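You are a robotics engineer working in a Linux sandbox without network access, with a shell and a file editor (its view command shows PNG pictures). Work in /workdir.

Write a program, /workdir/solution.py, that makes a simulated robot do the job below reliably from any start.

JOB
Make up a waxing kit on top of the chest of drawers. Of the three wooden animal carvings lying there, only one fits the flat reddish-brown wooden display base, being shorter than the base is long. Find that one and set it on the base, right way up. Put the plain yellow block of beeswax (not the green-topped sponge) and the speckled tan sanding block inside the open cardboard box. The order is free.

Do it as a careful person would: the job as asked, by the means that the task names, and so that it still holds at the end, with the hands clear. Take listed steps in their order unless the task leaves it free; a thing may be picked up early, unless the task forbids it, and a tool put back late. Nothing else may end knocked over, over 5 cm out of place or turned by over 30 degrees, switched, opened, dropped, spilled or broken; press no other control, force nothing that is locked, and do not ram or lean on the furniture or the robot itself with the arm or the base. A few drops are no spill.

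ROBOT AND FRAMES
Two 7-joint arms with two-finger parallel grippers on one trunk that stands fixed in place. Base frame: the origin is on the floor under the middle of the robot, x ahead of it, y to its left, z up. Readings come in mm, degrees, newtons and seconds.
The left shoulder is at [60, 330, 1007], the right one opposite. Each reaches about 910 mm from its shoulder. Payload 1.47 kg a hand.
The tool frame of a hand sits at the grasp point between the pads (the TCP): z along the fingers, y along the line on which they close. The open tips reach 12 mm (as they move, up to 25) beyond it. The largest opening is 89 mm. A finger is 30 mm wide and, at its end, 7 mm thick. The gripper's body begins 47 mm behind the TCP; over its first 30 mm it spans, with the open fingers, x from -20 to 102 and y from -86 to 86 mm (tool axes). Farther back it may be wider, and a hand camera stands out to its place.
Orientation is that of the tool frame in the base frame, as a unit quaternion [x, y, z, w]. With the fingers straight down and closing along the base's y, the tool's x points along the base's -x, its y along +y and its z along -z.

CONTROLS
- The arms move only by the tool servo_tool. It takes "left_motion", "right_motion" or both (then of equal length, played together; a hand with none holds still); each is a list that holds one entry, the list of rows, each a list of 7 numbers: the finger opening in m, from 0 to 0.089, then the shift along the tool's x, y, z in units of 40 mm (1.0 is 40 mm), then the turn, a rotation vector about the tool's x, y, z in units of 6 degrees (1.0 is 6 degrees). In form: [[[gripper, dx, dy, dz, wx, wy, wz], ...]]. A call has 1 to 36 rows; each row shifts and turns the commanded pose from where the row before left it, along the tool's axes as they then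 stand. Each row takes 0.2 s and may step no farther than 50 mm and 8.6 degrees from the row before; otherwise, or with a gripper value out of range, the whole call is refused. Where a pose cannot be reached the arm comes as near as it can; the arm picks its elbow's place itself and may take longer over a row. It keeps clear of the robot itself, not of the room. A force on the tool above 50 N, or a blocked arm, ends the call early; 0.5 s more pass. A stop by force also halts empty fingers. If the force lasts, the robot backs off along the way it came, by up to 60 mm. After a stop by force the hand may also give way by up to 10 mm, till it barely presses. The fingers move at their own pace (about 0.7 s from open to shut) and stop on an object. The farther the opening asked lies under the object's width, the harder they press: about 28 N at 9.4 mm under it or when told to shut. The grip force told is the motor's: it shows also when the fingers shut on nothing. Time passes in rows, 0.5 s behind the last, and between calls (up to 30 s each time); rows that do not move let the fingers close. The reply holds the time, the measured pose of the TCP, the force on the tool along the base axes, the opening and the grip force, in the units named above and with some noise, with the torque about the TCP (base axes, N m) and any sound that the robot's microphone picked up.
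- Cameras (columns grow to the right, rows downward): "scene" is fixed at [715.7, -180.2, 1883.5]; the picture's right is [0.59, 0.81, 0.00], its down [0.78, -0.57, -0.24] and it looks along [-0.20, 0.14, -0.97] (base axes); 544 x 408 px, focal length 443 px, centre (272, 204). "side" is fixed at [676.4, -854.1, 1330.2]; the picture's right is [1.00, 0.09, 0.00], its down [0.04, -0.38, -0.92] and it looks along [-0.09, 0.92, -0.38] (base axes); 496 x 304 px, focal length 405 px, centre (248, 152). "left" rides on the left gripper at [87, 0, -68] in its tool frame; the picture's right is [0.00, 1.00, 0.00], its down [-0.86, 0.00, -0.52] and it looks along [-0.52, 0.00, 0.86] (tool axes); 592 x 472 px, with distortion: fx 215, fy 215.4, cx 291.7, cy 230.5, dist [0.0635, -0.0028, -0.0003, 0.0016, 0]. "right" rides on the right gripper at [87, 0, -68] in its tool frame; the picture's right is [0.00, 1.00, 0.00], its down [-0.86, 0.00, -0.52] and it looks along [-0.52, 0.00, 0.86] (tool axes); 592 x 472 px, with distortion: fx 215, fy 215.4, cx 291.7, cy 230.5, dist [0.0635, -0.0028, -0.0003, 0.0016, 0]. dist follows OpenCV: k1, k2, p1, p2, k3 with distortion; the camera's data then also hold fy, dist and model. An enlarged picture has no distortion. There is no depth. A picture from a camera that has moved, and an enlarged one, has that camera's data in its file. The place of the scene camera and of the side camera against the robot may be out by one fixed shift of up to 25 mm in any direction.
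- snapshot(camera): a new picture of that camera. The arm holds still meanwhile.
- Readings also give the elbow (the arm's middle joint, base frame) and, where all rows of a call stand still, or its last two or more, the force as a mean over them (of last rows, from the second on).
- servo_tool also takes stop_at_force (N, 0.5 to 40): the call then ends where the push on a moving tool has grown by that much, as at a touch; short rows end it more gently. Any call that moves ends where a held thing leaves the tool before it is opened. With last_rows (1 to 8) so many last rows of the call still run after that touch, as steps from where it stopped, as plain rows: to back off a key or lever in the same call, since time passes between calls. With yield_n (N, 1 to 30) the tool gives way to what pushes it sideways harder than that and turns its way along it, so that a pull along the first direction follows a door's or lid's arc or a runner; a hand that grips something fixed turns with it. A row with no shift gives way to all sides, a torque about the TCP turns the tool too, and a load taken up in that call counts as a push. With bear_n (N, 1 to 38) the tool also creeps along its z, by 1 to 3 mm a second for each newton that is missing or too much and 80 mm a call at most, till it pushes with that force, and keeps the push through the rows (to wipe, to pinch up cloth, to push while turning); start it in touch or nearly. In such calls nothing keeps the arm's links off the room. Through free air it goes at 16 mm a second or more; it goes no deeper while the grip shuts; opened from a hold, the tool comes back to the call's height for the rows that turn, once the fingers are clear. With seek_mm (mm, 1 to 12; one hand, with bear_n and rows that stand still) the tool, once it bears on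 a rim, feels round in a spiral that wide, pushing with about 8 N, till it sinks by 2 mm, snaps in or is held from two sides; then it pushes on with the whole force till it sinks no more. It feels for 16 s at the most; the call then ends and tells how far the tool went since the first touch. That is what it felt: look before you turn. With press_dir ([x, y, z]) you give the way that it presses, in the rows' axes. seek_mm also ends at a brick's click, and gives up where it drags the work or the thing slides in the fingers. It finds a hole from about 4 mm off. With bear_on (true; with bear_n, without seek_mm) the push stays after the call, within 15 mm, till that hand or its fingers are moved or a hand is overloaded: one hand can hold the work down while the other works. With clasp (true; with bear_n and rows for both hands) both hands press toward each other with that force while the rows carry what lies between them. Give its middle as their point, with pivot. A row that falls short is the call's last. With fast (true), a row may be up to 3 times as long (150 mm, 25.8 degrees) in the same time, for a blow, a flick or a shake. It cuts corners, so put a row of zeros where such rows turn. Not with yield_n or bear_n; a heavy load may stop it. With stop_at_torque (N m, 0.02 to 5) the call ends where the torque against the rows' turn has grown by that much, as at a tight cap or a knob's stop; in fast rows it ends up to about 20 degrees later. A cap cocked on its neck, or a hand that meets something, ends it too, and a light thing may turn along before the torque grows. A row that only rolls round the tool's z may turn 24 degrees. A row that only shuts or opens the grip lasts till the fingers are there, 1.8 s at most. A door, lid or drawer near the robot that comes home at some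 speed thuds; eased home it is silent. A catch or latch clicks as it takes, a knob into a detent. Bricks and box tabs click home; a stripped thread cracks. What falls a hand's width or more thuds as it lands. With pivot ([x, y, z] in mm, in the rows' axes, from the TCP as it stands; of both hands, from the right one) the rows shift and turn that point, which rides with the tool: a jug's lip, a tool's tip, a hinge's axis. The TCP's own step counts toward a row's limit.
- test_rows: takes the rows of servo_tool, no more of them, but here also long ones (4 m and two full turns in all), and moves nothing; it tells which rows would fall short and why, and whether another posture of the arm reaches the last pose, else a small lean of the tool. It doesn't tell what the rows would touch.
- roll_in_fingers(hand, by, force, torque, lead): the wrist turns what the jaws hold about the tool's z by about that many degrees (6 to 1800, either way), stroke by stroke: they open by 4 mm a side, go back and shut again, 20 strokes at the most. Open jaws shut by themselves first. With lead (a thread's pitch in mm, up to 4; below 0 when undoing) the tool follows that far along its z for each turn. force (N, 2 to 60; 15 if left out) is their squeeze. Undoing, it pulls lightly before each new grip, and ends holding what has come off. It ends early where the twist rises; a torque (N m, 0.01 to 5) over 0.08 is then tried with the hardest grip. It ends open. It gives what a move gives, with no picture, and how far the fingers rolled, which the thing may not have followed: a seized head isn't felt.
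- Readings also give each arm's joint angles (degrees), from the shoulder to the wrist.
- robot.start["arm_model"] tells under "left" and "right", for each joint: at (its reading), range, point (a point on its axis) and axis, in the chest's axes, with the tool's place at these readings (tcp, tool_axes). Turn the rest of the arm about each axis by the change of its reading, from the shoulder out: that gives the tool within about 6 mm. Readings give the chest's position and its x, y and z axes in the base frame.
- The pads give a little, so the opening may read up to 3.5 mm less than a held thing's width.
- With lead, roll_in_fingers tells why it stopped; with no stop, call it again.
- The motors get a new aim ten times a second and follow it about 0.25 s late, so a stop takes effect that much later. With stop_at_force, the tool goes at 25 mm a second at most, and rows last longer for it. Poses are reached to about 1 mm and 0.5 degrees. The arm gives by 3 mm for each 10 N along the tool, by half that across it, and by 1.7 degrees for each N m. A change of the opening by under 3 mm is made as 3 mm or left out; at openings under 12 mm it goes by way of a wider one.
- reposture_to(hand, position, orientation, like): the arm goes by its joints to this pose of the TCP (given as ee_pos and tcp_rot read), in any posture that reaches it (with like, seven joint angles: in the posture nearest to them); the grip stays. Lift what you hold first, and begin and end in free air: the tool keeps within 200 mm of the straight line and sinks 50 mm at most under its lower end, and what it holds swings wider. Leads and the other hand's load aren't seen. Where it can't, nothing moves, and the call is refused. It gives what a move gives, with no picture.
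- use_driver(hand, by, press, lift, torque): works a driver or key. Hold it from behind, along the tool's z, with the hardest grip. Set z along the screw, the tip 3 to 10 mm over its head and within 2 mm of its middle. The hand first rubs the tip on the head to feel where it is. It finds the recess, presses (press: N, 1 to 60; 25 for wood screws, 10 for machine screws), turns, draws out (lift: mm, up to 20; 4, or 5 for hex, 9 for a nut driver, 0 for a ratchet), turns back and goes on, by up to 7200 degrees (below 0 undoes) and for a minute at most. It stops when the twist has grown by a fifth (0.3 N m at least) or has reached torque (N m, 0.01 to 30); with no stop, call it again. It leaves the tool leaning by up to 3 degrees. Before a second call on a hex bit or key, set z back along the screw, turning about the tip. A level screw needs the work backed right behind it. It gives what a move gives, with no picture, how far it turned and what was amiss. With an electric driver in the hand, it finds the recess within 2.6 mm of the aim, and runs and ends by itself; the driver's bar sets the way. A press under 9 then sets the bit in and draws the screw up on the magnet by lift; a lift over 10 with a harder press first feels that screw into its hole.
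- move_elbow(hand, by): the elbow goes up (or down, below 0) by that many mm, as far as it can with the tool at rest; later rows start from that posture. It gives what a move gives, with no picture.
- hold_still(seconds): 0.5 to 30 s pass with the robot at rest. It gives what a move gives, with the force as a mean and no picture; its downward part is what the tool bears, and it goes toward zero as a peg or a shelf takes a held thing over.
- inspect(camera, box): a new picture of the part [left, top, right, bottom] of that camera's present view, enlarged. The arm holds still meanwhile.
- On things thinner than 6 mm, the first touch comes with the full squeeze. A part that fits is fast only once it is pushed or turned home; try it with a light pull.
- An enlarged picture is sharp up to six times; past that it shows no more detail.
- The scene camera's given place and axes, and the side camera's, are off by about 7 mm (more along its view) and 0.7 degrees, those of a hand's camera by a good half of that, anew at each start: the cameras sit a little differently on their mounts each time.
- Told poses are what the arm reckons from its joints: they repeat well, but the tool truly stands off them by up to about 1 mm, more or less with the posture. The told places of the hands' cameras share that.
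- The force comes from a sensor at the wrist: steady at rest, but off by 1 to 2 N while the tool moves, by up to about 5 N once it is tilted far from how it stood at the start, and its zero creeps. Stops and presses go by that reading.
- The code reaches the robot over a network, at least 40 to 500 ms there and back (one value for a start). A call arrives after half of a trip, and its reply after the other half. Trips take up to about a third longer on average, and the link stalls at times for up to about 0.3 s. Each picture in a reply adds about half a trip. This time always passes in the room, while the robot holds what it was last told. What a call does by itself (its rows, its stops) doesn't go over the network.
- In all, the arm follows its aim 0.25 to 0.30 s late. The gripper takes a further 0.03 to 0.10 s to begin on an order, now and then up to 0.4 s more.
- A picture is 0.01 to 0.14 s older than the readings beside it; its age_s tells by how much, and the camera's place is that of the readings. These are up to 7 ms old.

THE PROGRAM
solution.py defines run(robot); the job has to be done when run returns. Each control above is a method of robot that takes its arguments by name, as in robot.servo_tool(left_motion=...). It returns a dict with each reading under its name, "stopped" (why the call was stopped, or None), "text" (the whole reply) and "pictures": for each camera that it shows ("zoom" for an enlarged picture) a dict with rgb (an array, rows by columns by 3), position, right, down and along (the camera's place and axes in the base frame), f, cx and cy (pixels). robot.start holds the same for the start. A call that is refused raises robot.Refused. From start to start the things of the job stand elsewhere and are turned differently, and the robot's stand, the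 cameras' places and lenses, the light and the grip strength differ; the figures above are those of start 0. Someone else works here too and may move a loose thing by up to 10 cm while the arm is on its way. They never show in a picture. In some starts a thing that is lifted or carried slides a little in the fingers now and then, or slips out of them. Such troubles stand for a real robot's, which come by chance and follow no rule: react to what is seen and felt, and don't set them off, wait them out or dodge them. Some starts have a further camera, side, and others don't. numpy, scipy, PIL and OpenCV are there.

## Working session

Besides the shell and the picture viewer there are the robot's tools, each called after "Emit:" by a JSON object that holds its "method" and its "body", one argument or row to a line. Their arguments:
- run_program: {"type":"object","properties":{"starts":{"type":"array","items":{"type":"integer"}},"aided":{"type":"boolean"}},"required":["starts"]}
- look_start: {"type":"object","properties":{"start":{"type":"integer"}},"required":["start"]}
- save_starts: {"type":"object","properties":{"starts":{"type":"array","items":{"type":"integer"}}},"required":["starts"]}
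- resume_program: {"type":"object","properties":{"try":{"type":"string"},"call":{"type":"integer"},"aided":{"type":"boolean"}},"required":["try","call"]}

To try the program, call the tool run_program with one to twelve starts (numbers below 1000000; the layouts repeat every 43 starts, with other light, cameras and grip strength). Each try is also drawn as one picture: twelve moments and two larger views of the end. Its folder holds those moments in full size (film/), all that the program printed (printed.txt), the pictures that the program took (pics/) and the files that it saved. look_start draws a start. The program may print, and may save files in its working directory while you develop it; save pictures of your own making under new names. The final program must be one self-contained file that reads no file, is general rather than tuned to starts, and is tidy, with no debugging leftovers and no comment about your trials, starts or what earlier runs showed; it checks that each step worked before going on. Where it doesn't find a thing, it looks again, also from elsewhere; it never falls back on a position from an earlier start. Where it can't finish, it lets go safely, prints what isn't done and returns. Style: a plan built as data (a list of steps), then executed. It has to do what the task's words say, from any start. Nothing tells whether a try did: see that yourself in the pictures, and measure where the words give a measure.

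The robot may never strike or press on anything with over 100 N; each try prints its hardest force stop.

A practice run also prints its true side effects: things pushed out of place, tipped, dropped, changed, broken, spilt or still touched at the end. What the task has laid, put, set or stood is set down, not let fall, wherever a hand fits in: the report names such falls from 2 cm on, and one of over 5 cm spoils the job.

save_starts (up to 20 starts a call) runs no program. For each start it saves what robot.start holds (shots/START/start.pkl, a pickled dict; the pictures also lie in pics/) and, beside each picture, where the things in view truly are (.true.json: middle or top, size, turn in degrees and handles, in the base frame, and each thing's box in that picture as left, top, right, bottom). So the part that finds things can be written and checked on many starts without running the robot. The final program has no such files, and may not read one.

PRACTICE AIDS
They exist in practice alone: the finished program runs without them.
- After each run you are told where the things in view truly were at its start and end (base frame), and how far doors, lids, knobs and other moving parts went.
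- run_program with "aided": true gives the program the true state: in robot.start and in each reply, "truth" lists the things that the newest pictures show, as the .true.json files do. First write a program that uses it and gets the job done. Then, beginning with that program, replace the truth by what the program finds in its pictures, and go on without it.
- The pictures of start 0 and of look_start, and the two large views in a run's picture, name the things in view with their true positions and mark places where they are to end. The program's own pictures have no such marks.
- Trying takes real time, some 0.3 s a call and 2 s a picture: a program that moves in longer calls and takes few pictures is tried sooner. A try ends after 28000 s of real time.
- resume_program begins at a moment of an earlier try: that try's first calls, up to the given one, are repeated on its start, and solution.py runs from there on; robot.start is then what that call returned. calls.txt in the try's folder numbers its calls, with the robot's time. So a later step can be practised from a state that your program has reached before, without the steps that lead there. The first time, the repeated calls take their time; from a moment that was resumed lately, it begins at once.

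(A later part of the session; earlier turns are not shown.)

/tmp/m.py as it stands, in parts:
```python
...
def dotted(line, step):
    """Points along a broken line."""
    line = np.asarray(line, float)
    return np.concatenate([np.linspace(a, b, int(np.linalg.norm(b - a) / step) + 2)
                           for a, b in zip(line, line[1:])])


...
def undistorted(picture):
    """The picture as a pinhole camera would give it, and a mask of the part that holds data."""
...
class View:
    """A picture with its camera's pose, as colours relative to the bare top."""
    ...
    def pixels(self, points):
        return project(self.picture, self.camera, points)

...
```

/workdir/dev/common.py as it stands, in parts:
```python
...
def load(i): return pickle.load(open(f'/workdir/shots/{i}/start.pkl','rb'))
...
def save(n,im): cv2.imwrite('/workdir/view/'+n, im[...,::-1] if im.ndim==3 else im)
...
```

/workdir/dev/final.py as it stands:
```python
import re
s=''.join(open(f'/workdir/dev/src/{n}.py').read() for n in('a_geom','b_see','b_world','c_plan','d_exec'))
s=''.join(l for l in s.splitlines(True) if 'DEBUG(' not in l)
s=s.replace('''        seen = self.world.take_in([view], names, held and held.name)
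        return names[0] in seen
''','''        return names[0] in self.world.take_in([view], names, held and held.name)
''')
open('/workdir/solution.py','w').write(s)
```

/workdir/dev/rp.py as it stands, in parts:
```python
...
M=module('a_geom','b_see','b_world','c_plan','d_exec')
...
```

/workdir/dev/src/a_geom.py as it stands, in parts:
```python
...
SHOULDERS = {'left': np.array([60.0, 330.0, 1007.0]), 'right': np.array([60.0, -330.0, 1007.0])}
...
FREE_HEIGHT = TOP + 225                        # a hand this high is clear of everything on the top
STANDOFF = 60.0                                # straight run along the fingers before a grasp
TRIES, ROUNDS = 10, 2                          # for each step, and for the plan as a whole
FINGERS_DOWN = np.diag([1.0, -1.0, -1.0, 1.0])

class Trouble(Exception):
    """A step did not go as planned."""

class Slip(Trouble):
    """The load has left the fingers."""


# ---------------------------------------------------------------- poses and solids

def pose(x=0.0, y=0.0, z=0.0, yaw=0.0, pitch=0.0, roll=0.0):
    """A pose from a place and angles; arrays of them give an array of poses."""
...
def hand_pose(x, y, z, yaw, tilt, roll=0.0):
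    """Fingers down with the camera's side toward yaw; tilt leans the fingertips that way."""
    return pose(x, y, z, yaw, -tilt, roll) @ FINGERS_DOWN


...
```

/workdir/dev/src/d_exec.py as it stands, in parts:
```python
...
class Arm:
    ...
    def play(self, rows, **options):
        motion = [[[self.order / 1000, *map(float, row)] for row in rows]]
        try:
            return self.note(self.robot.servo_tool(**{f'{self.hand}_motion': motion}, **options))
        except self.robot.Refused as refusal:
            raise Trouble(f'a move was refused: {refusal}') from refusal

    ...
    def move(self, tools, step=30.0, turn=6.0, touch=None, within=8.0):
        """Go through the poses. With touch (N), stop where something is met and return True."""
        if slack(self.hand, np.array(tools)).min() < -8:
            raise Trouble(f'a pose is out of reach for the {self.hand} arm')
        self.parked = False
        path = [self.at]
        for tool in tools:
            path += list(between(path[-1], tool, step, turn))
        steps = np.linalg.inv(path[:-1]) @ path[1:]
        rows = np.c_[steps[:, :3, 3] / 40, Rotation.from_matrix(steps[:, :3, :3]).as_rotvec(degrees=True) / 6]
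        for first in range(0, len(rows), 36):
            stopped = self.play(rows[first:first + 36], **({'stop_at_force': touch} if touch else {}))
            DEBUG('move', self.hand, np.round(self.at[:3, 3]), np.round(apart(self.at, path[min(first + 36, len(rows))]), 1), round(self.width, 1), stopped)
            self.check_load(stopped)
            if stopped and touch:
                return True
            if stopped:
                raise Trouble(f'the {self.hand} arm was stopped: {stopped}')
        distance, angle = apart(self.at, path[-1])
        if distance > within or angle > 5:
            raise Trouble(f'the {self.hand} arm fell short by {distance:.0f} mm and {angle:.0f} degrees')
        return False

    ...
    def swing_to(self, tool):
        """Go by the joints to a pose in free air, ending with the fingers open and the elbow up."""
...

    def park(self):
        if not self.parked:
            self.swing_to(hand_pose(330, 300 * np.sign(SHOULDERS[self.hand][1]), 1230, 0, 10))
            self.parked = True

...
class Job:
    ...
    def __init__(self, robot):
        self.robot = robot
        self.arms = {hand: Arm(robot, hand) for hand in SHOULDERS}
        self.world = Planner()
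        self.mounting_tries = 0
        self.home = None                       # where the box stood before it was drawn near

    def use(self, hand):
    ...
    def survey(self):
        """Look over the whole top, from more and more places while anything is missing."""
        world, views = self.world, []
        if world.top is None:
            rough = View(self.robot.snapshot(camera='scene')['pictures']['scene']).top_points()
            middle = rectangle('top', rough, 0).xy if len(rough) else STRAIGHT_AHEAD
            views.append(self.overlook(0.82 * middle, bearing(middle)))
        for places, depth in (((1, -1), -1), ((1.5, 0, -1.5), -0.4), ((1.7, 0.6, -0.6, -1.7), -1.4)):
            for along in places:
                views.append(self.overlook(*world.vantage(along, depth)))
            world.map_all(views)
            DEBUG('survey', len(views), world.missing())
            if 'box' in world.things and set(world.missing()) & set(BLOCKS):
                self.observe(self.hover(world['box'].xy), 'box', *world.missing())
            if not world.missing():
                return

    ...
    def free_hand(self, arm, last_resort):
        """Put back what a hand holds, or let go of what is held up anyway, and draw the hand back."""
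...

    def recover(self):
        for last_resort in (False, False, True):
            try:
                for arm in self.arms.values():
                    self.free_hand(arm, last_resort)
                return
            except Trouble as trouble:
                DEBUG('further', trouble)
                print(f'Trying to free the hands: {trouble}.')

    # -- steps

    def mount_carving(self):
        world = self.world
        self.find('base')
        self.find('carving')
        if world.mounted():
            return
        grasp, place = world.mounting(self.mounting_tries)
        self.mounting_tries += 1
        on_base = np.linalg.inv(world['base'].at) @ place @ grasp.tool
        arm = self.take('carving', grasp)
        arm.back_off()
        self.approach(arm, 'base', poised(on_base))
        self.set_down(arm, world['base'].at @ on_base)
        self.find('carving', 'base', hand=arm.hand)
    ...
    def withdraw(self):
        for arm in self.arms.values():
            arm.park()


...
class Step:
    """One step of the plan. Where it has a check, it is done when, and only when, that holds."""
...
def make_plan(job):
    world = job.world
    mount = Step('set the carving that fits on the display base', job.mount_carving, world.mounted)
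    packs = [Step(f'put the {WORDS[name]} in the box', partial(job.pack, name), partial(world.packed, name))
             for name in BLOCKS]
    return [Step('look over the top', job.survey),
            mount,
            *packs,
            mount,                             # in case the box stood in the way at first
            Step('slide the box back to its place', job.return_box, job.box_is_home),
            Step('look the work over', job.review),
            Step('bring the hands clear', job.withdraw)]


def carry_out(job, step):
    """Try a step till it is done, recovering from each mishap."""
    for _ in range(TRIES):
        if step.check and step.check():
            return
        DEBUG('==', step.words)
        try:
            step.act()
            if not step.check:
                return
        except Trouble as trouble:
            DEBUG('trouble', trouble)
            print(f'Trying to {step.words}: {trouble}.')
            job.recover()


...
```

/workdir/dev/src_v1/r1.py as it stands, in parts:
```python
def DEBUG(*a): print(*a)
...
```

View /workdir/runs/024_start2015/film.png

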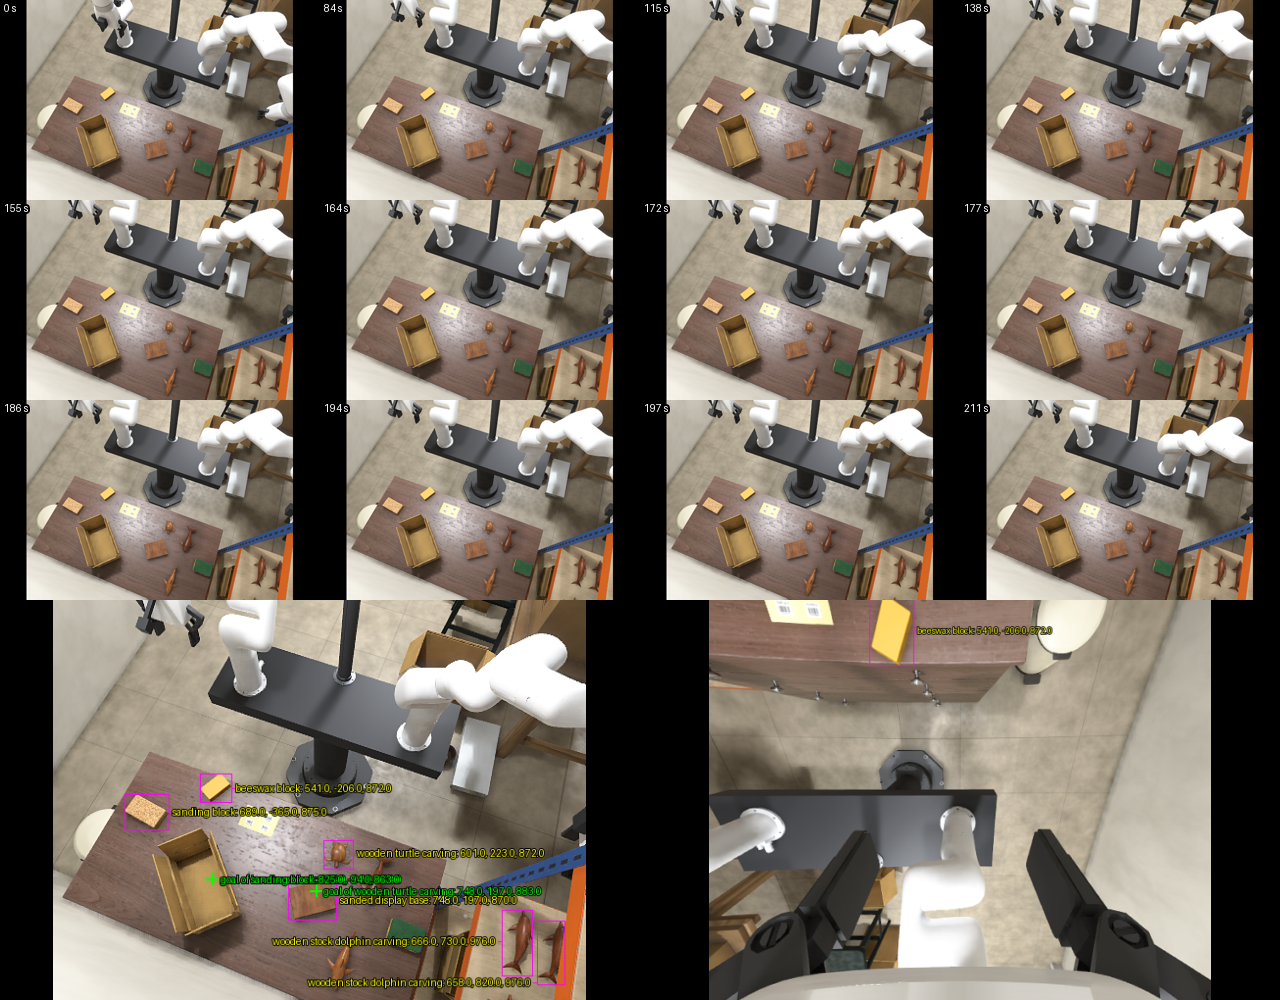

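```bash
cd /workdir; python - <<'EOF'
import pickle,glob,numpy as np
from scipy.spatial.transform import Rotation as R
rows=[]
for p in sorted(glob.glob('shots/*/start.pkl'),key=lambda p:int(p.split('/')[1])):
    s=pickle.load(open(p,'rb'))
    o=[p.split('/')[1]]
    for h in('left','right'):
        m=R.from_quat(s[h+'_tcp_rot']).as_matrix()
        o+=[np.round(s[h+'_ee_pos']).astype(int).tolist(),'z',m[:,2].round(1).tolist(),round(np.degrees(np.arctan2(m[1,0],m[0,0])))]
    print(*o)
EOF
cat runs/024_start2015/pics/000_left.json
```

```text
0 [373, 118, 1242] z [0.0, 0.0, -1.0] 180 [353, -170, 1175] z [0.0, -0.0, -1.0] -180
1 [384, 75, 1202] z [0.0, 0.0, -1.0] 180 [316, -232, 1202] z [0.0, 0.0, -1.0] 180
2 [312, 71, 1240] z [-0.0, 0.0, -1.0] -180 [314, -234, 1146] z [-0.0, 0.0, -1.0] 180
3 [363, 150, 1184] z [0.0, 0.0, -1.0] -180 [368, -133, 1236] z [-0.0, -0.0, -1.0] 180
4 [359, 156, 1226] z [-0.0, 0.0, -1.0] 180 [353, -170, 1247] z [0.0, 0.0, -1.0] 180
5 [310, 80, 1254] z [0.0, -0.0, -1.0] -180 [355, -165, 1250] z [0.0, 0.0, -1.0] 180
6 [370, 126, 1229] z [0.0, -0.0, -1.0] 180 [358, -159, 1245] z [0.0, 0.0, -1.0] 180
7 [384, 75, 1172] z [0.0, 0.0, -1.0] 180 [351, -174, 1151] z [0.0, 0.0, -1.0] 180
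8 [365, 141, 1209] z [0.0, 0.0, -1.0] 180 [351, -173, 1253] z [0.0, 0.0, -1.0] -180
9 [372, 125, 1241] z [0.0, 0.0, -1.0] 180 [313, -236, 1162] z [0.0, 0.0, -1.0] 180
10 [354, 167, 1168] z [0.0, 0.0, -1.0] -180 [359, -158, 1167] z [-0.0, 0.0, -1.0] 180
11 [384, 75, 1173] z [0.0, -0.0, -1.0] 180 [330, -210, 1252] z [0.0, 0.0, -1.0] -180
12 [382, 86, 1179] z [0.0, 0.0, -1.0] -180 [338, -197, 1226] z [0.0, 0.0, -1.0] 180
13 [374, 115, 1242] z [0.0, 0.0, -1.0] 180 [335, -202, 1241] z [-0.0, 0.0, -1.0] 180
14 [255, 387, 1232] z [0.0, 0.0, -1.0] 180 [320, 4, 1214] z [0.0, 0.0, -1.0] 180
15 [368, 133, 1162] z [0.0, -0.0, -1.0] -180 [336, -201, 1222] z [0.0, 0.0, -1.0] 180
16 [309, 83, 1241] z [0.0, 0.0, -1.0] 180 [334, -205, 1181] z [0.0, 0.0, -1.0] 180
17 [373, 118, 1232] z [0.0, 0.0, -1.0] 180 [361, -152, 1200] z [0.0, 0.0, -1.0] 180
18 [360, 595, 1156] z [0.0, 0.0, -1.0] 180 [350, -177, 1236] z [0.0, 0.0, -1.0] 180
19 [372, 123, 1203] z [0.0, -0.0, -1.0] -180 [359, -158, 1173] z [0.0, 0.0, -1.0] 180
20 [311, 78, 1236] z [0.0, 0.0, -1.0] -180 [343, -190, 1208] z [0.0, 0.0, -1.0] 180
21 [383, 82, 1215] z [0.0, 0.0, -1.0] 180 [348, -180, 1198] z [-0.0, 0.0, -1.0] 180
22 [377, 106, 1178] z [0.0, 0.0, -1.0] 180 [309, -241, 1187] z [0.0, 0.0, -1.0] 180
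23 [316, 54, 1237] z [-0.0, 0.0, -1.0] -180 [333, -206, 1218] z [0.0, 0.0, -1.0] 180
24 [372, 124, 1167] z [0.0, 0.0, -1.0] 180 [333, -204, 1255] z [-0.0, 0.0, -1.0] -180
25 [358, 158, 1238] z [0.0, 0.0, -1.0] 180 [342, -191, 1226] z [0.0, -0.0, -1.0] -180
26 [377, 106, 1194] z [0.0, 0.0, -1.0] 180 [350, -177, 1152] z [0.0, 0.0, -1.0] 180
27 [315, 61, 1247] z [0.0, 0.0, -1.0] -180 [298, -255, 1183] z [-0.0, 0.0, -1.0] 180
28 [373, 119, 1212] z [-0.0, -0.0, -1.0] 180 [366, -139, 1171] z [0.0, 0.0, -1.0] 180
29 [382, 87, 1151] z [0.0, 0.0, -1.0] 180 [317, -230, 1238] z [0.0, 0.0, -1.0] 180
30 [313, 69, 1238] z [0.0, 0.0, -1.0] -180 [318, -230, 1206] z [0.0, 0.0, -1.0] 180
31 [390, 38, 1185] z [0.0, 0.0, -1.0] 180 [327, -215, 1222] z [0.0, 0.0, -1.0] 180
32 [422, 511, 1172] z [0.0, -0.0, -1.0] 180 [320, 16, 1169] z [0.0, 0.0, -1.0] 180
33 [385, 74, 1181] z [0.0, 0.0, -1.0] 180 [353, -168, 1195] z [0.0, 0.0, -1.0] 180
34 [365, 142, 1204] z [0.0, 0.0, -1.0] 180 [345, -185, 1203] z [0.0, 0.0, -1.0] 180
35 [377, 106, 1203] z [0.0, 0.0, -1.0] 180 [325, -218, 1188] z [0.0, 0.0, -1.0] 180
36 [380, 93, 1217] z [0.0, 0.0, -1.0] 180 [326, -217, 1195] z [-0.0, -0.0, -1.0] -180
37 [302, 106, 1253] z [0.0, 0.0, -1.0] 180 [343, -189, 1248] z [0.0, 0.0, -1.0] 180
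38 [375, 113, 1211] z [-0.0, 0.0, -1.0] -180 [346, -184, 1152] z [0.0, 0.0, -1.0] 180
39 [363, 146, 1173] z [0.0, 0.0, -1.0] 180 [351, -174, 1216] z [0.0, 0.0, -1.0] 180
40 [381, 88, 1228] z [0.0, 0.0, -1.0] -180 [336, -201, 1159] z [0.0, 0.0, -1.0] -180
41 [382, 85, 1224] z [0.0, 0.0, -1.0] 180 [324, -220, 1211] z [0.0, 0.0, -1.0] 180
42 [358, 158, 1249] z [0.0, -0.0, -1.0] -180 [353, -169, 1208] z [0.0, 0.0, -1.0] 180
43 [377, 107, 1176] z [0.0, 0.0, -1.0] 180 [346, -183, 1164] z [0.0, 0.0, -1.0] 180
44 [376, 108, 1234] z [0.0, 0.0, -1.0] 180 [320, -224, 1226] z [0.0, 0.0, -1.0] 180
45 [384, 74, 1174] z [0.0, 0.0, -1.0] 180 [313, -234, 1161] z [0.0, 0.0, -1.0] 180
46 [343, 613, 1162] z [-0.0, -0.0, -1.0] -180 [364, -143, 1236] z [0.0, 0.0, -1.0] 180
47 [357, 162, 1213] z [0.0, 0.0, -1.0] -180 [346, -184, 1151] z [0.0, 0.0, -1.0] 180
48 [373, 120, 1225] z [0.0, 0.0, -1.0] 180 [345, -185, 1210] z [0.0, 0.0, -1.0] -180
49 [311, 76, 1236] z [0.0, 0.0, -1.0] 180 [334, -205, 1179] z [0.0, 0.0, -1.0] 180
50 [367, 136, 1200] z [0.0, 0.0, -1.0] 180 [332, -209, 1183] z [0.0, 0.0, -1.0] 180
51 [374, 116, 1156] z [-0.0, -0.0, -1.0] -180 [345, -185, 1171] z [0.0, 0.0, -1.0] 180
52 [377, 105, 1235] z [0.0, 0.0, -1.0] 180 [310, -239, 1253] z [0.0, -0.0, -1.0] 180
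53 [357, 160, 1155] z [0.0, 0.0, -1.0] -180 [341, -192, 1175] z [0.0, 0.0, -1.0] 180
54 [374, 115, 1240] z [0.0, 0.0, -1.0] 180 [342, -192, 1187] z [0.0, 0.0, -1.0] 180
55 [315, 60, 1235] z [0.0, 0.0, -1.0] 180 [341, -193, 1158] z [0.0, 0.0, -1.0] 180
56 [368, 133, 1212] z [0.0, 0.0, -1.0] 180 [320, -226, 1163] z [0.0, 0.0, -1.0] 180
57 [303, 350, 1181] z [0.0, 0.0, -1.0] -180 [392, 13, 1148] z [0.0, 0.0, -1.0] 180
58 [364, 142, 1199] z [0.0, -0.0, -1.0] 180 [354, -167, 1243] z [0.0, 0.0, -1.0] -180
59 [369, 130, 1168] z [0.0, 0.0, -1.0] 180 [413, -273, 1152] z [0.0, 0.0, -1.0] 180
{"position": [375.5, 653.1, 1192.7], "right": [0.0006, 1.0, -0.0004], "down": [0.8557, -0.0003, 0.5175], "along": [0.5175, -0.0007, -0.8557], "f": 215.0, "cx": 291.7, "cy": 230.5, "fy": 215.4, "dist": [0.0635, -0.0028, -0.0003, 0.0016, 0], "model": "radial", "age_s": 0.139}
```

Emit:
{"method": "look_start", "body": {
  "start": 2015
}}

```text
time_s: 0.0
left_ee_pos: [461.8, 653.9, 1126.0]
left_tcp_rot: [0.0, 1.0, 0.0, 0.0]
left_force: [0.0, 0.0, 0.0]
left_wrist_torque: [0.0, 0.0, 0.0]
left_grip_width: 88.7
left_grip_force: 0.0
left_joint angles: [-29.8, 9.5, -10.4, 79.3, 1.7, 91.3, 139.9]
left_elbow: [142.0, 388.1, 1286.9]
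right_ee_pos: [349.8, -176.0, 1246.2]
right_tcp_rot: [0.0, 1.0, 0.0, 0.0]
right_force: [0.0, 0.0, 0.0]
right_wrist_torque: [0.0, 0.0, 0.0]
right_grip_width: 88.7
right_grip_force: 0.1
right_joint angles: [79.2, -24.0, -32.7, 87.5, -13.8, 112.4, -136.5]
right_elbow: [73.0, -413.1, 1293.0]
chest position: [0.0, -0.1, 1006.9]
chest axes: [[1.0, 0.0, 0.0], [0.0, 1.0, 0.0], [0.0, 0.0, 1.0]]
pictures: runs/025_start2015/pics/000_scene.png, runs/025_start2015/pics/000_right.png, runs/025_start2015/pics/000_left.png, runs/025_start2015/pics/000_side.png
```

Emit:
{"method": "save_starts", "body": {
  "starts": [2015,4001,4002,4003,4004,4005,4006,4007,4008,4009,4010,4011,4012,4013,4014,4015,4016,4017,4018,4019]
}}

```text
shots/2015: start.pkl, pics/000_scene.true.json, pics/000_right.true.json, pics/000_left.true.json, pics/000_side.true.json
shots/4001: start.pkl, pics/000_scene.true.json, pics/000_right.true.json, pics/000_left.true.json, pics/000_side.true.json
shots/4002: start.pkl, pics/000_scene.true.json, pics/000_right.true.json, pics/000_left.true.json, pics/000_side.true.json
shots/4003: start.pkl, pics/000_scene.true.json, pics/000_right.true.json, pics/000_left.true.json, pics/000_side.true.json
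shots/4004: start.pkl, pics/000_scene.true.json, pics/000_right.true.json, pics/000_left.true.json, pics/000_side.true.json
shots/4005: start.pkl, pics/000_scene.true.json, pics/000_right.true.json, pics/000_left.true.json, pics/000_side.true.json
shots/4006: start.pkl, pics/000_scene.true.json, pics/000_right.true.json, pics/000_left.true.json, pics/000_side.true.json
shots/4007: start.pkl, pics/000_scene.true.json, pics/000_right.true.json, pics/000_left.true.json, pics/000_side.true.json
shots/4008: start.pkl, pics/000_scene.true.json, pics/000_right.true.json, pics/000_left.true.json, pics/000_side.true.json
shots/4009: start.pkl, pics/000_scene.true.json, pics/000_right.true.json, pics/000_left.true.json, pics/000_side.true.json
shots/4010: start.pkl, pics/000_scene.true.json, pics/000_right.true.json, pics/000_left.true.json, pics/000_side.true.json
shots/4011: start.pkl, pics/000_scene.true.json, pics/000_right.true.json, pics/000_left.true.json, pics/000_side.true.json
shots/4012: start.pkl, pics/000_scene.true.json, pics/000_right.true.json, pics/000_left.true.json, pics/000_side.true.json
shots/4013: start.pkl, pics/000_scene.true.json, pics/000_right.true.json, pics/000_left.true.json, pics/000_side.true.json
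shots/4014: start.pkl, pics/000_scene.true.json, pics/000_right.true.json, pics/000_left.true.json, pics/000_side.true.json
shots/4015: start.pkl, pics/000_scene.true.json, pics/000_right.true.json, pics/000_left.true.json, pics/000_side.true.json
shots/4016: start.pkl, pics/000_scene.true.json, pics/000_right.true.json, pics/000_left.true.json, pics/000_side.true.json
shots/4017: start.pkl, pics/000_scene.true.json, pics/000_right.true.json, pics/000_left.true.json, pics/000_side.true.json
shots/4018: start.pkl, pics/000_scene.true.json, pics/000_right.true.json, pics/000_left.true.json, pics/000_side.true.json
shots/4019: start.pkl, pics/000_scene.true.json, pics/000_right.true.json, pics/000_left.true.json, pics/000_side.true.json
```

```bash
cd /workdir; python - <<'EOF'
import pickle,glob,numpy as np
from scipy.spatial.transform import Rotation as R
for p in sorted(glob.glob('shots/*/start.pkl'),key=lambda p:int(p.split('/')[1])):
    s=pickle.load(open(p,'rb')); n=int(p.split('/')[1])
    if n<100 and s['left_ee_pos'][1]<200: continue
    o=[n,n%43]
    for h in('left','right'):
        o+=[np.round(s[h+'_ee_pos']).astype(int).tolist(),np.round(s[h+'_joint angles']).astype(int).tolist()]
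    print(*o)
s=pickle.load(open('shots/2015/start.pkl','rb'))
for j in zip(s['arm_model']['left']['range'],s['arm_model']['left']['axis']): print(j)
from PIL import Image
ims=[Image.open(f'runs/025_start2015/pics/000_{c}.png').convert('RGB') for c in('scene','left','side')]
ims=[i.resize((int(i.width*600/i.height),600)) for i in ims[:2]]+[ims[2].resize((992,608))]
o=Image.new('RGB',(1560,1210)); o.paste(ims[0],(0,0)); o.paste(ims[1],(800,0)); o.paste(ims[2],(0,600)); o.save('view/g.png')
EOF
```

```text
14 14 [255, 387, 1232] [-57, -44, 16, 105, 12, 118, 140] [320, 4, 1214] [48, -4, 4, 80, 0, 104, -128]
18 18 [360, 595, 1156] [-43, -13, 1, 99, 0, 94, 138] [350, -177, 1236] [65, -22, -24, 91, -10, 110, -141]
32 32 [422, 511, 1172] [-69, -14, 35, 94, 8, 97, 146] [320, 16, 1169] [48, -6, 4, 90, 0, 96, -127]
46 3 [343, 613, 1162] [-14, -14, -26, 98, -6, 95, 141] [364, -143, 1236] [62, -16, -22, 86, -6, 108, -142]
57 14 [303, 350, 1181] [74, -58, -30, 112, -29, 119, -138] [392, 13, 1148] [41, 2, 5, 84, 0, 93, -134]
2015 37 [462, 654, 1126] [-30, 10, -10, 79, 2, 91, 140] [350, -176, 1246] [79, -24, -33, 88, -14, 112, -136]
4001 2 [318, 37, 1160] [43, -14, 5, 100, 1, 94, -132] [324, -219, 1166] [68, -39, -26, 113, -16, 103, -136]
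4002 3 [361, 151, 1252] [60, -15, -22, 82, -6, 111, -143] [374, -115, 1194] [51, -14, -13, 94, -3, 100, -142]
4003 4 [375, 113, 1223] [46, -11, -9, 86, -2, 105, -144] [354, -168, 1215] [68, -24, -26, 95, -11, 106, -139]
4004 5 [360, 154, 1171] [54, -23, -17, 104, -7, 98, -142] [344, -186, 1160] [67, -32, -26, 111, -14, 99, -137]
4005 6 [314, 66, 1246] [41, -11, 4, 82, 1, 110, -135] [357, -161, 1186] [66, -25, -25, 102, -10, 101, -139]
4006 7 [308, 88, 1245] [44, -15, 0, 86, 0, 110, -136] [332, -207, 1188] [69, -35, -26, 107, -15, 105, -137]
4007 8 [350, 174, 1161] [69, -30, -27, 109, -13, 98, -137] [357, -163, 1243] [69, -20, -28, 87, -10, 110, -140]
4008 9 [383, 80, 1187] [34, -9, 3, 90, 0, 99, -143] [336, -201, 1187] [67, -33, -25, 106, -14, 104, -138]
4009 10 [377, 105, 1229] [41, -9, -5, 82, -1, 106, -144] [339, -195, 1196] [70, -32, -27, 103, -14, 105, -137]
4010 11 [365, 141, 1250] [49, -13, -13, 82, -3, 111, -145] [327, -217, 1226] [69, -33, -26, 98, -15, 111, -138]
4011 12 [374, 115, 1162] [50, -16, -12, 101, -4, 95, -142] [339, -196, 1154] [69, -35, -27, 113, -15, 99, -136]
4012 13 [313, 69, 1237] [29, -13, 13, 85, 3, 108, -137] [320, -226, 1177] [68, -40, -25, 111, -16, 105, -136]
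4013 14 [287, 397, 1256] [-52, -35, 16, 96, 11, 118, 147] [318, 37, 1152] [50, -3, 4, 90, 0, 93, -125]
4014 15 [382, 84, 1199] [40, -9, -3, 88, 0, 101, -142] [351, -173, 1230] [65, -23, -24, 92, -10, 108, -141]
4015 16 [384, 77, 1171] [34, -10, 4, 94, 1, 96, -142] [342, -191, 1239] [77, -28, -31, 92, -15, 112, -136]
4016 17 [377, 107, 1226] [36, -10, -1, 84, 0, 106, -145] [365, -140, 1164] [63, -22, -23, 104, -8, 96, -139]
4017 18 [354, 167, 1240] [74, -22, -30, 88, -12, 110, -138] [346, -185, 1156] [67, -32, -26, 111, -14, 98, -137]
4018 19 [373, 114, 1161] [54, -17, -16, 102, -4, 95, -141] [344, -188, 1243] [78, -27, -31, 90, -14, 112, -136]
4019 20 [309, 84, 1250] [38, -14, 5, 83, 1, 111, -137] [343, -189, 1250] [73, -25, -29, 88, -13, 113, -139]
([-175.0, 175.0], [0.0, 0.0, -1.0])
([-116.0, 118.0], [-0.4974, 0.8675, 0.0])
([-175.0, 175.0], [-0.1438, -0.0824, -0.9862])
([-3.0, 181.0], [-0.6435, 0.7649, 0.0299])
([-175.0, 175.0], [-0.7654, -0.6431, -0.023])
([-95.0, 178.0], [-0.6433, 0.7657, 0.0])
([-175.0, 175.0], [0.0002, 0.0001, 1.0])
```

View /workdir/view/g.png

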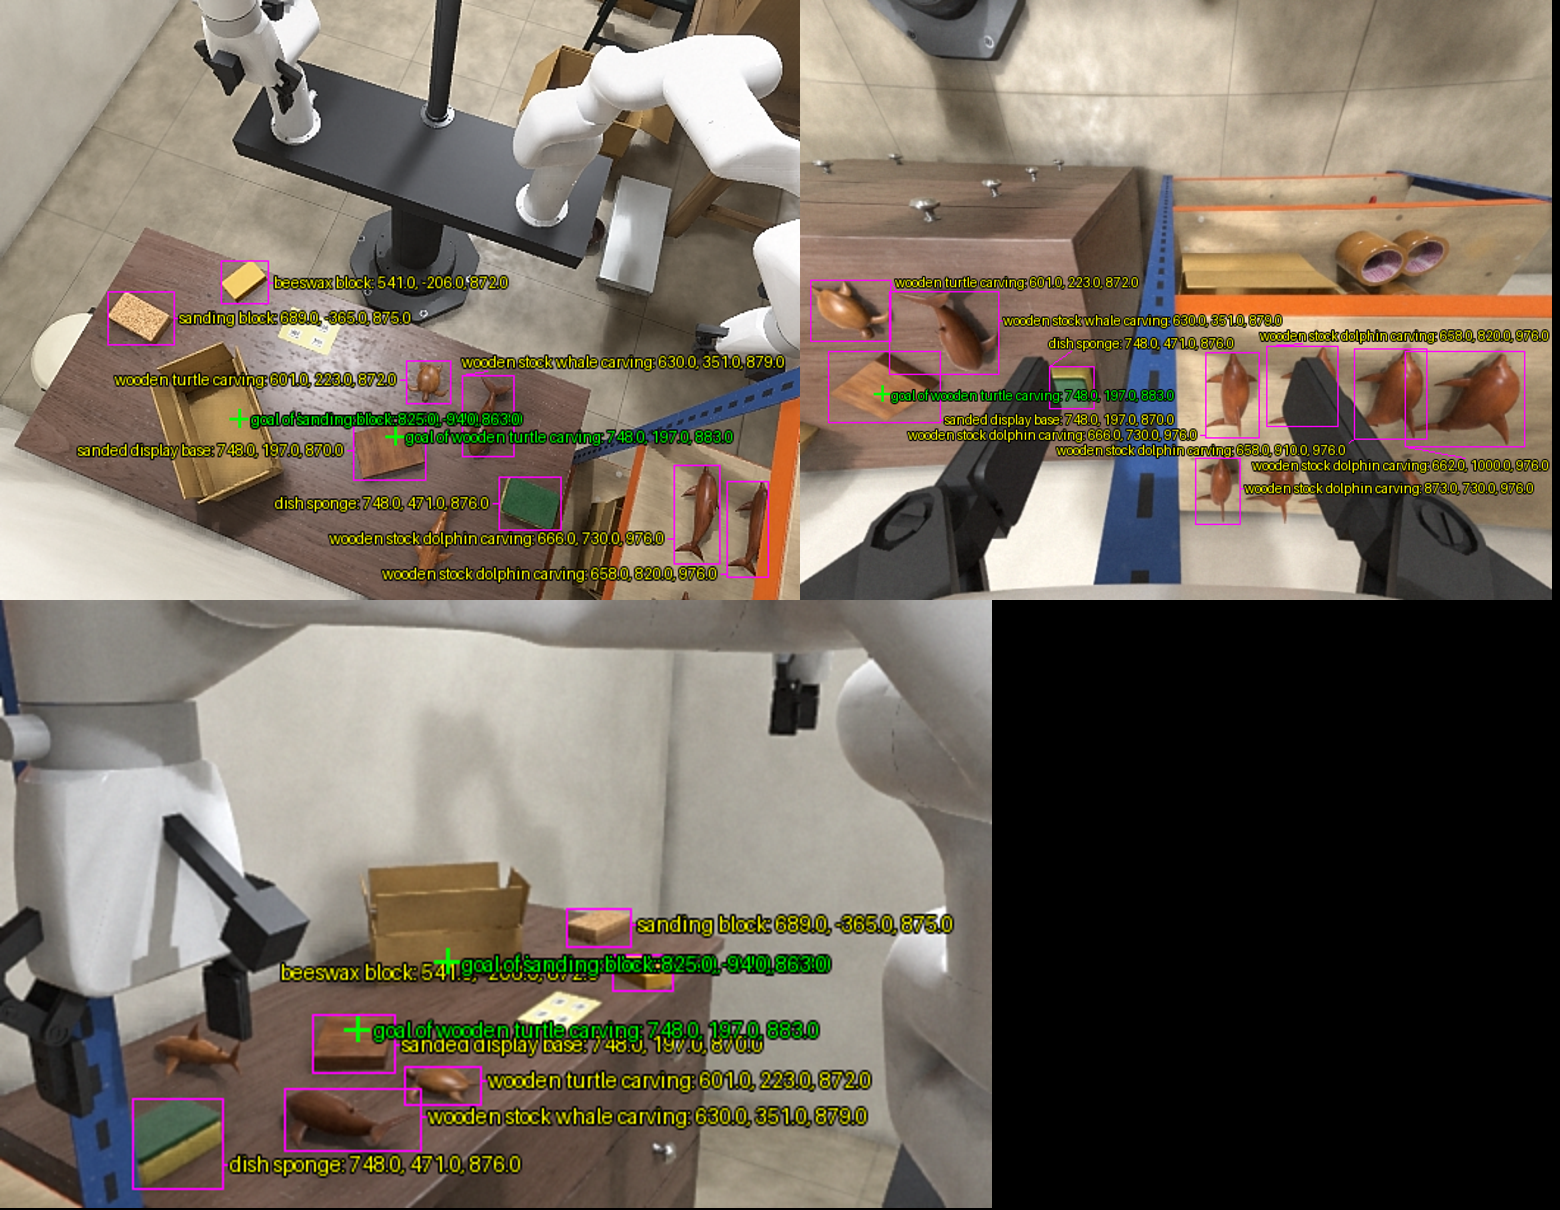

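```bash
cd /workdir/dev; cat data.py; cat > t_post.py <<'EOF'
from rp import *
s=pickle.load(open('/workdir/shots/2015/start.pkl','rb'))
for c in('left','scene'):
    v=M.View(s['pictures'][c]); im=M.undistorted(s['pictures'][c])[0].astype(np.uint8)
    im=cv2.resize(im,None,fx=2,fy=2)
    def line(P,col):
        for u in v.pixels(M.dotted(P,15)): cv2.circle(im,(int(2*u[0]+1),int(2*u[1]+1)),1,col,-1)
    x,y,e=map(float,sys.argv[1:4])
    line([(x,y,0),(x,y,1130 if c=='left' else 1500)],(255,0,0)); line([(x,y+40,0),(x,y+40,1130 if c=='left' else 1500)],(255,255,0))
    line([(498,e-300,860),(498,e,860),(998,e,860)],(0,255,0))
    save(c+'.png',im)
a,b=[cv2.imread(f'/workdir/view/{c}.png') for c in('left','scene')]
cv2.imwrite('/workdir/view/g.png',np.hstack([a[:816,:900],b[:,400:]]))
EOF
python t_post.py 548 600 520
```

```text
import sys,glob,pickle,json,numpy as np,cv2,types
from common import *
def module(*parts):
    m=types.ModuleType('m'); sys.modules['m']=m
    src=''.join(open(f'/workdir/dev/src/{p}.py').read() for p in parts)
    open('/tmp/m.py','w').write(src)
    m.DEBUG=lambda *a:None
    exec(compile(src,'/tmp/m.py','exec'),m.__dict__); return m
NAMES={'wooden turtle carving':'carving','sanded display base':'base','beeswax block':'wax','sanding block':'sand','small mailer box':'box','pasteboard of price labels':'card','wooden stock whale carving':'whale','wooden reef shark carving':'shark','dish sponge':'sponge','wooden stock dolphin carving':'dolphin'}
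def tr(truth):
    o={}
    for t in truth:
        n=NAMES.get(t['name'])
        if n and n not in o:
            c=t.get('centre',t.get('top')); s=t.get('size',[0,0,0])
            o[n]=dict(xy=np.array(c[:2]),z=c[2],yaw=t.get('yaw',0)+90*(n=='base'),tilt=t.get('tilt',0),foot=t.get('foot_top_z',[860])[0])
    return o
def runs():
    for f in sorted(glob.glob('/workdir/runs/*/data.pkl')):
        if f.split('/')[-2][:3] in('008','009'): continue
        yield f.split('/')[-2],pickle.load(open(f,'rb'))
```

View /workdir/view/g.png

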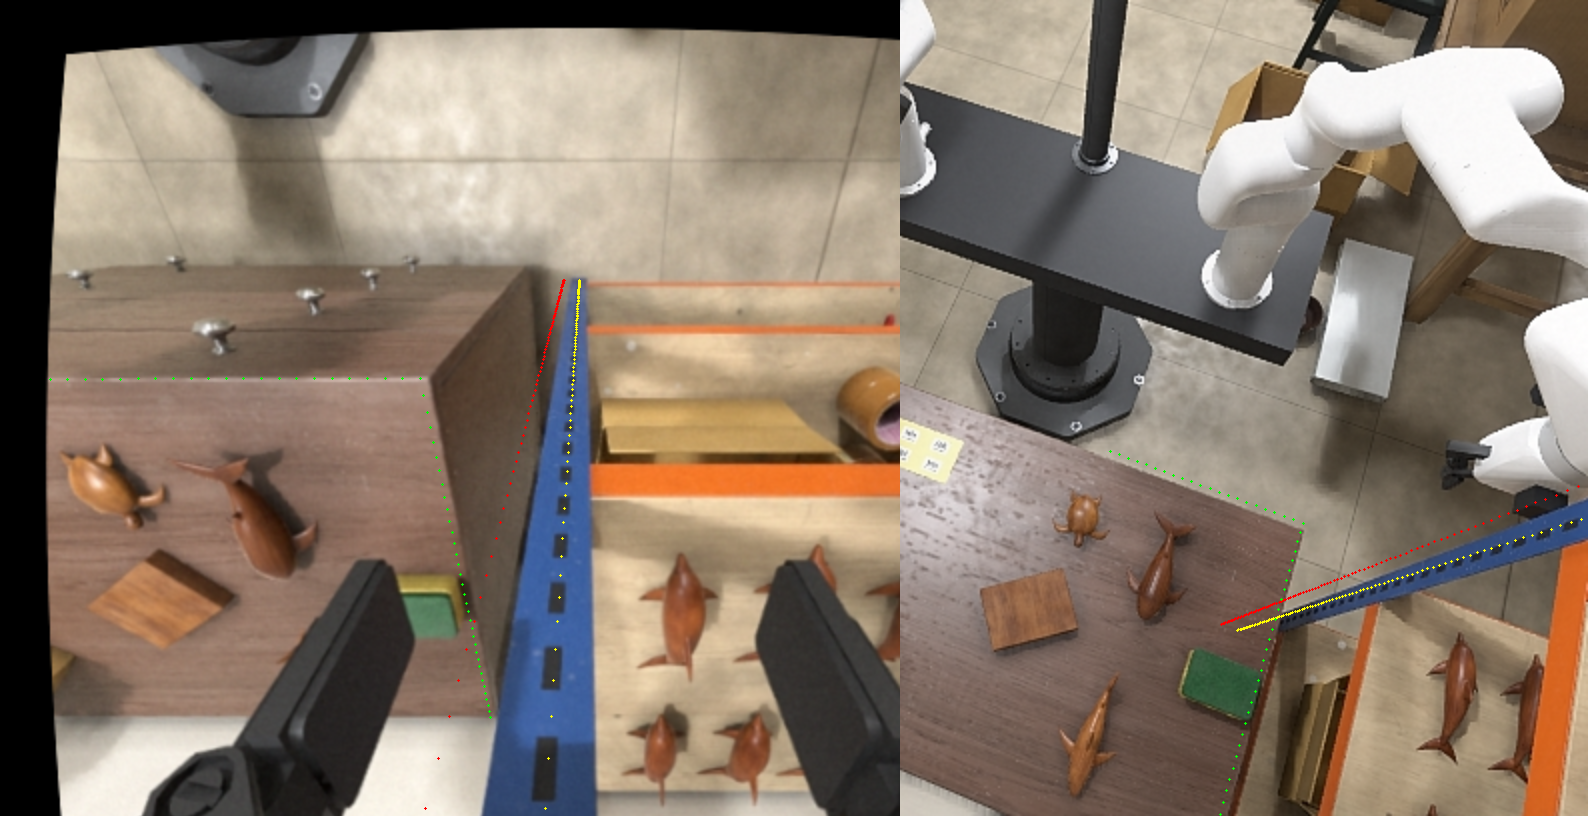

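```bash
cd /workdir/dev; python - <<'EOF'
p='src/a_geom.py'; s=open(p).read()
s=s.replace("""TRIES, ROUNDS = 10, 2                          # for each step, and for the plan as a whole
""","""PARKED = (330.0, 300.0, 1230.0)                # the left hand's place, short of all furniture; the right one opposite
TRIES, ROUNDS = 10, 2                          # for each step, and for the plan as a whole
BUMPS = 2                                      # the work is given up when the arms have run into things this often
""")
s=s.replace('''class Slip(Trouble):
    """The load has left the fingers."""
''','''class Slip(Trouble):
    """The load has left the fingers."""


class Bump(Trouble):
    """An arm has run into something."""
''')
open(p,'w').write(s)
p='src/d_exec.py'; s=open(p).read()
assert s.count("raise Trouble(f'the {self.hand} arm was stopped: {stopped}')")==2
s=s.replace("raise Trouble(f'the {self.hand} arm was stopped: {stopped}')","raise Bump(f'the {self.hand} arm was stopped: {stopped}')")
s=s.replace('''    def park(self):
        if not self.parked:
            self.swing_to(hand_pose(330, 300 * np.sign(SHOULDERS[self.hand][1]), 1230, 0, 10))
''','''    def draw_in(self):
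        """Feel the way up and then straight back toward the robot, out from among the furniture."""
        for way, length in (((0, 0, 1), FREE_HEIGHT - self.at[2, 3]), ((-1, 0, 0), self.at[0, 3] - PARKED[0])):
            if length > 10:
                count = min(36, int(length / 20) + 1)
                row = [*(way @ self.at[:3, :3] * length / count / 40), 0, 0, 0]
                if self.play([row] * count, stop_at_force=10):
                    raise Bump(f'the {self.hand} hand met something while it was drawn in')

    def park(self):
        if not self.parked:
            self.swing_to(hand_pose(*np.multiply(PARKED, (1, np.sign(SHOULDERS[self.hand][1]), 1)), 0, 10))
''')
s=s.replace("""        self.mounting_tries = 0
""","""        self.mounting_tries = 0
        self.bumps = 0
""")
s=s.replace("((1.7, 0.6, -0.6, -1.7), -1.4)","((1.4, 0.5, -0.6, -1.7), -1.4)").replace("((1.5, 0, -1.5), -0.4)","((1.4, 0, -1.5), -0.4)")
s=s.replace('''    def recover(self):
        for last_resort in (False, False, True):
            try:
                for arm in self.arms.values():
                    self.free_hand(arm, last_resort)
                return
''','''    def recover(self, bumped):
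        """Free the hands; after a bump, also bring them back to the robot."""
        self.bumps += bumped
        for last_resort in (False, False, True):
            try:
                for arm in self.arms.values():
                    self.free_hand(arm, last_resort)
                    if bumped and not last_resort:
                        arm.draw_in()
                return
''')
s=s.replace('''    # -- steps

''','''    # -- steps

    def gather(self):
        for arm in self.arms.values():
            arm.draw_in()
        self.withdraw()

''')
s=s.replace("""    return [Step('look over the top', job.survey),
""","""    return [Step('draw the hands in', job.gather),
            Step('look over the top', job.survey),
""")
s=s.replace("""        if step.check and step.check():
            return
        DEBUG""","""        if job.bumps >= BUMPS or step.check and step.check():
            return
        DEBUG""")
s=s.replace("job.recover()","job.recover(isinstance(trouble, Bump))")
open(p,'w').write(s)
EOF
python final.py; cd ..; python -m py_compile solution.py; awk 'length>120' solution.py; grep -n "recover" dev/src/*.py
```

```text
dev/src/d_exec.py:290:    def recover(self, bumped):
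dev/src/d_exec.py:416:    """Try a step till it is done, recovering from each mishap."""
dev/src/d_exec.py:428:            job.recover(isinstance(trouble, Bump))
```

Emit:
{"method": "save_starts", "body": {
  "starts": [4046,4089,4132,4175,4218,4056,4099,4142,4185,4228,4060,4103,4146,4189,4232,4031,4074,4117,4160,4203]
}}

```text
shots/4046: start.pkl, pics/000_scene.true.json, pics/000_right.true.json, pics/000_left.true.json, pics/000_side.true.json
shots/4089: start.pkl, pics/000_scene.true.json, pics/000_right.true.json, pics/000_left.true.json, pics/000_side.true.json
shots/4132: start.pkl, pics/000_scene.true.json, pics/000_right.true.json, pics/000_left.true.json, pics/000_side.true.json
shots/4175: start.pkl, pics/000_scene.true.json, pics/000_right.true.json, pics/000_left.true.json, pics/000_side.true.json
shots/4218: start.pkl, pics/000_scene.true.json, pics/000_right.true.json, pics/000_left.true.json, pics/000_side.true.json
shots/4056: start.pkl, pics/000_scene.true.json, pics/000_right.true.json, pics/000_left.true.json, pics/000_side.true.json
shots/4099: start.pkl, pics/000_scene.true.json, pics/000_right.true.json, pics/000_left.true.json, pics/000_side.true.json
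shots/4142: start.pkl, pics/000_scene.true.json, pics/000_right.true.json, pics/000_left.true.json, pics/000_side.true.json
shots/4185: start.pkl, pics/000_scene.true.json, pics/000_right.true.json, pics/000_left.true.json, pics/000_side.true.json
shots/4228: start.pkl, pics/000_scene.true.json, pics/000_right.true.json, pics/000_left.true.json, pics/000_side.true.json
shots/4060: start.pkl, pics/000_scene.true.json, pics/000_right.true.json, pics/000_left.true.json, pics/000_side.true.json
shots/4103: start.pkl, pics/000_scene.true.json, pics/000_right.true.json, pics/000_left.true.json, pics/000_side.true.json
shots/4146: start.pkl, pics/000_scene.true.json, pics/000_right.true.json, pics/000_left.true.json, pics/000_side.true.json
shots/4189: start.pkl, pics/000_scene.true.json, pics/000_right.true.json, pics/000_left.true.json, pics/000_side.true.json
shots/4232: start.pkl, pics/000_scene.true.json, pics/000_right.true.json, pics/000_left.true.json, pics/000_side.true.json
shots/4031: start.pkl, pics/000_scene.true.json, pics/000_right.true.json, pics/000_left.true.json, pics/000_side.true.json
shots/4074: start.pkl, pics/000_scene.true.json, pics/000_right.true.json, pics/000_left.true.json, pics/000_side.true.json
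shots/4117: start.pkl, pics/000_scene.true.json, pics/000_right.true.json, pics/000_left.true.json, pics/000_side.true.json
shots/4160: start.pkl, pics/000_scene.true.json, pics/000_right.true.json, pics/000_left.true.json, pics/000_side.true.json
shots/4203: start.pkl, pics/000_scene.true.json, pics/000_right.true.json, pics/000_left.true.json, pics/000_side.true.json
```

Emit:
{"method": "save_starts", "body": {
  "starts": [4036,4079,4122,4165,4208,4251,4294,4337,4020,4021,4022,4023,4024,4025,4026,4027,4028,4029,4030,4032]
}}

```text
shots/4036: start.pkl, pics/000_scene.true.json, pics/000_right.true.json, pics/000_left.true.json, pics/000_side.true.json
shots/4079: start.pkl, pics/000_scene.true.json, pics/000_right.true.json, pics/000_left.true.json, pics/000_side.true.json
shots/4122: start.pkl, pics/000_scene.true.json, pics/000_right.true.json, pics/000_left.true.json, pics/000_side.true.json
shots/4165: start.pkl, pics/000_scene.true.json, pics/000_right.true.json, pics/000_left.true.json, pics/000_side.true.json
shots/4208: start.pkl, pics/000_scene.true.json, pics/000_right.true.json, pics/000_left.true.json, pics/000_side.true.json
shots/4251: start.pkl, pics/000_scene.true.json, pics/000_right.true.json, pics/000_left.true.json, pics/000_side.true.json
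shots/4294: start.pkl, pics/000_scene.true.json, pics/000_right.true.json, pics/000_left.true.json, pics/000_side.true.json
shots/4337: start.pkl, pics/000_scene.true.json, pics/000_right.true.json, pics/000_left.true.json, pics/000_side.true.json
shots/4020: start.pkl, pics/000_scene.true.json, pics/000_right.true.json, pics/000_left.true.json, pics/000_side.true.json
shots/4021: start.pkl, pics/000_scene.true.json, pics/000_right.true.json, pics/000_left.true.json, pics/000_side.true.json
shots/4022: start.pkl, pics/000_scene.true.json, pics/000_right.true.json, pics/000_left.true.json, pics/000_side.true.json
shots/4023: start.pkl, pics/000_scene.true.json, pics/000_right.true.json, pics/000_left.true.json, pics/000_side.true.json
shots/4024: start.pkl, pics/000_scene.true.json, pics/000_right.true.json, pics/000_left.true.json, pics/000_side.true.json
shots/4025: start.pkl, pics/000_scene.true.json, pics/000_right.true.json, pics/000_left.true.json, pics/000_side.true.json
shots/4026: start.pkl, pics/000_scene.true.json, pics/000_right.true.json, pics/000_left.true.json, pics/000_side.true.json
shots/4027: start.pkl, pics/000_scene.true.json, pics/000_right.true.json, pics/000_left.true.json, pics/000_side.true.json
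shots/4028: start.pkl, pics/000_scene.true.json, pics/000_right.true.json, pics/000_left.true.json, pics/000_side.true.json
shots/4029: start.pkl, pics/000_scene.true.json, pics/000_right.true.json, pics/000_left.true.json, pics/000_side.true.json
shots/4030: start.pkl, pics/000_scene.true.json, pics/000_right.true.json, pics/000_left.true.json, pics/000_side.true.json
shots/4032: start.pkl, pics/000_scene.true.json, pics/000_right.true.json, pics/000_left.true.json, pics/000_side.true.json
```

Emit:
{"method": "save_starts", "body": {
  "starts": [4033,4034,4035,4037,4038,4039,4040,4041,4042,4043,4044,4045,4047,4048,4049,4050,4051,4052,4053,4054]
}}

```text
shots/4033: start.pkl, pics/000_scene.true.json, pics/000_right.true.json, pics/000_left.true.json, pics/000_side.true.json
shots/4034: start.pkl, pics/000_scene.true.json, pics/000_right.true.json, pics/000_left.true.json, pics/000_side.true.json
shots/4035: start.pkl, pics/000_scene.true.json, pics/000_right.true.json, pics/000_left.true.json, pics/000_side.true.json
shots/4037: start.pkl, pics/000_scene.true.json, pics/000_right.true.json, pics/000_left.true.json, pics/000_side.true.json
shots/4038: start.pkl, pics/000_scene.true.json, pics/000_right.true.json, pics/000_left.true.json, pics/000_side.true.json
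shots/4039: start.pkl, pics/000_scene.true.json, pics/000_right.true.json, pics/000_left.true.json, pics/000_side.true.json
shots/4040: start.pkl, pics/000_scene.true.json, pics/000_right.true.json, pics/000_left.true.json, pics/000_side.true.json
shots/4041: start.pkl, pics/000_scene.true.json, pics/000_right.true.json, pics/000_left.true.json, pics/000_side.true.json
shots/4042: start.pkl, pics/000_scene.true.json, pics/000_right.true.json, pics/000_left.true.json, pics/000_side.true.json
shots/4043: start.pkl, pics/000_scene.true.json, pics/000_right.true.json, pics/000_left.true.json, pics/000_side.true.json
shots/4044: start.pkl, pics/000_scene.true.json, pics/000_right.true.json, pics/000_left.true.json, pics/000_side.true.json
shots/4045: start.pkl, pics/000_scene.true.json, pics/000_right.true.json, pics/000_left.true.json, pics/000_side.true.json
shots/4047: start.pkl, pics/000_scene.true.json, pics/000_right.true.json, pics/000_left.true.json, pics/000_side.true.json
shots/4048: start.pkl, pics/000_scene.true.json, pics/000_right.true.json, pics/000_left.true.json, pics/000_side.true.json
shots/4049: start.pkl, pics/000_scene.true.json, pics/000_right.true.json, pics/000_left.true.json, pics/000_side.true.json
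shots/4050: start.pkl, pics/000_scene.true.json, pics/000_right.true.json, pics/000_left.true.json, pics/000_side.true.json
shots/4051: start.pkl, pics/000_scene.true.json, pics/000_right.true.json, pics/000_left.true.json, pics/000_side.true.json
shots/4052: start.pkl, pics/000_scene.true.json, pics/000_right.true.json, pics/000_left.true.json, pics/000_side.true.json
shots/4053: start.pkl, pics/000_scene.true.json, pics/000_right.true.json, pics/000_left.true.json, pics/000_side.true.json
shots/4054: start.pkl, pics/000_scene.true.json, pics/000_right.true.json, pics/000_left.true.json, pics/000_side.true.json
```

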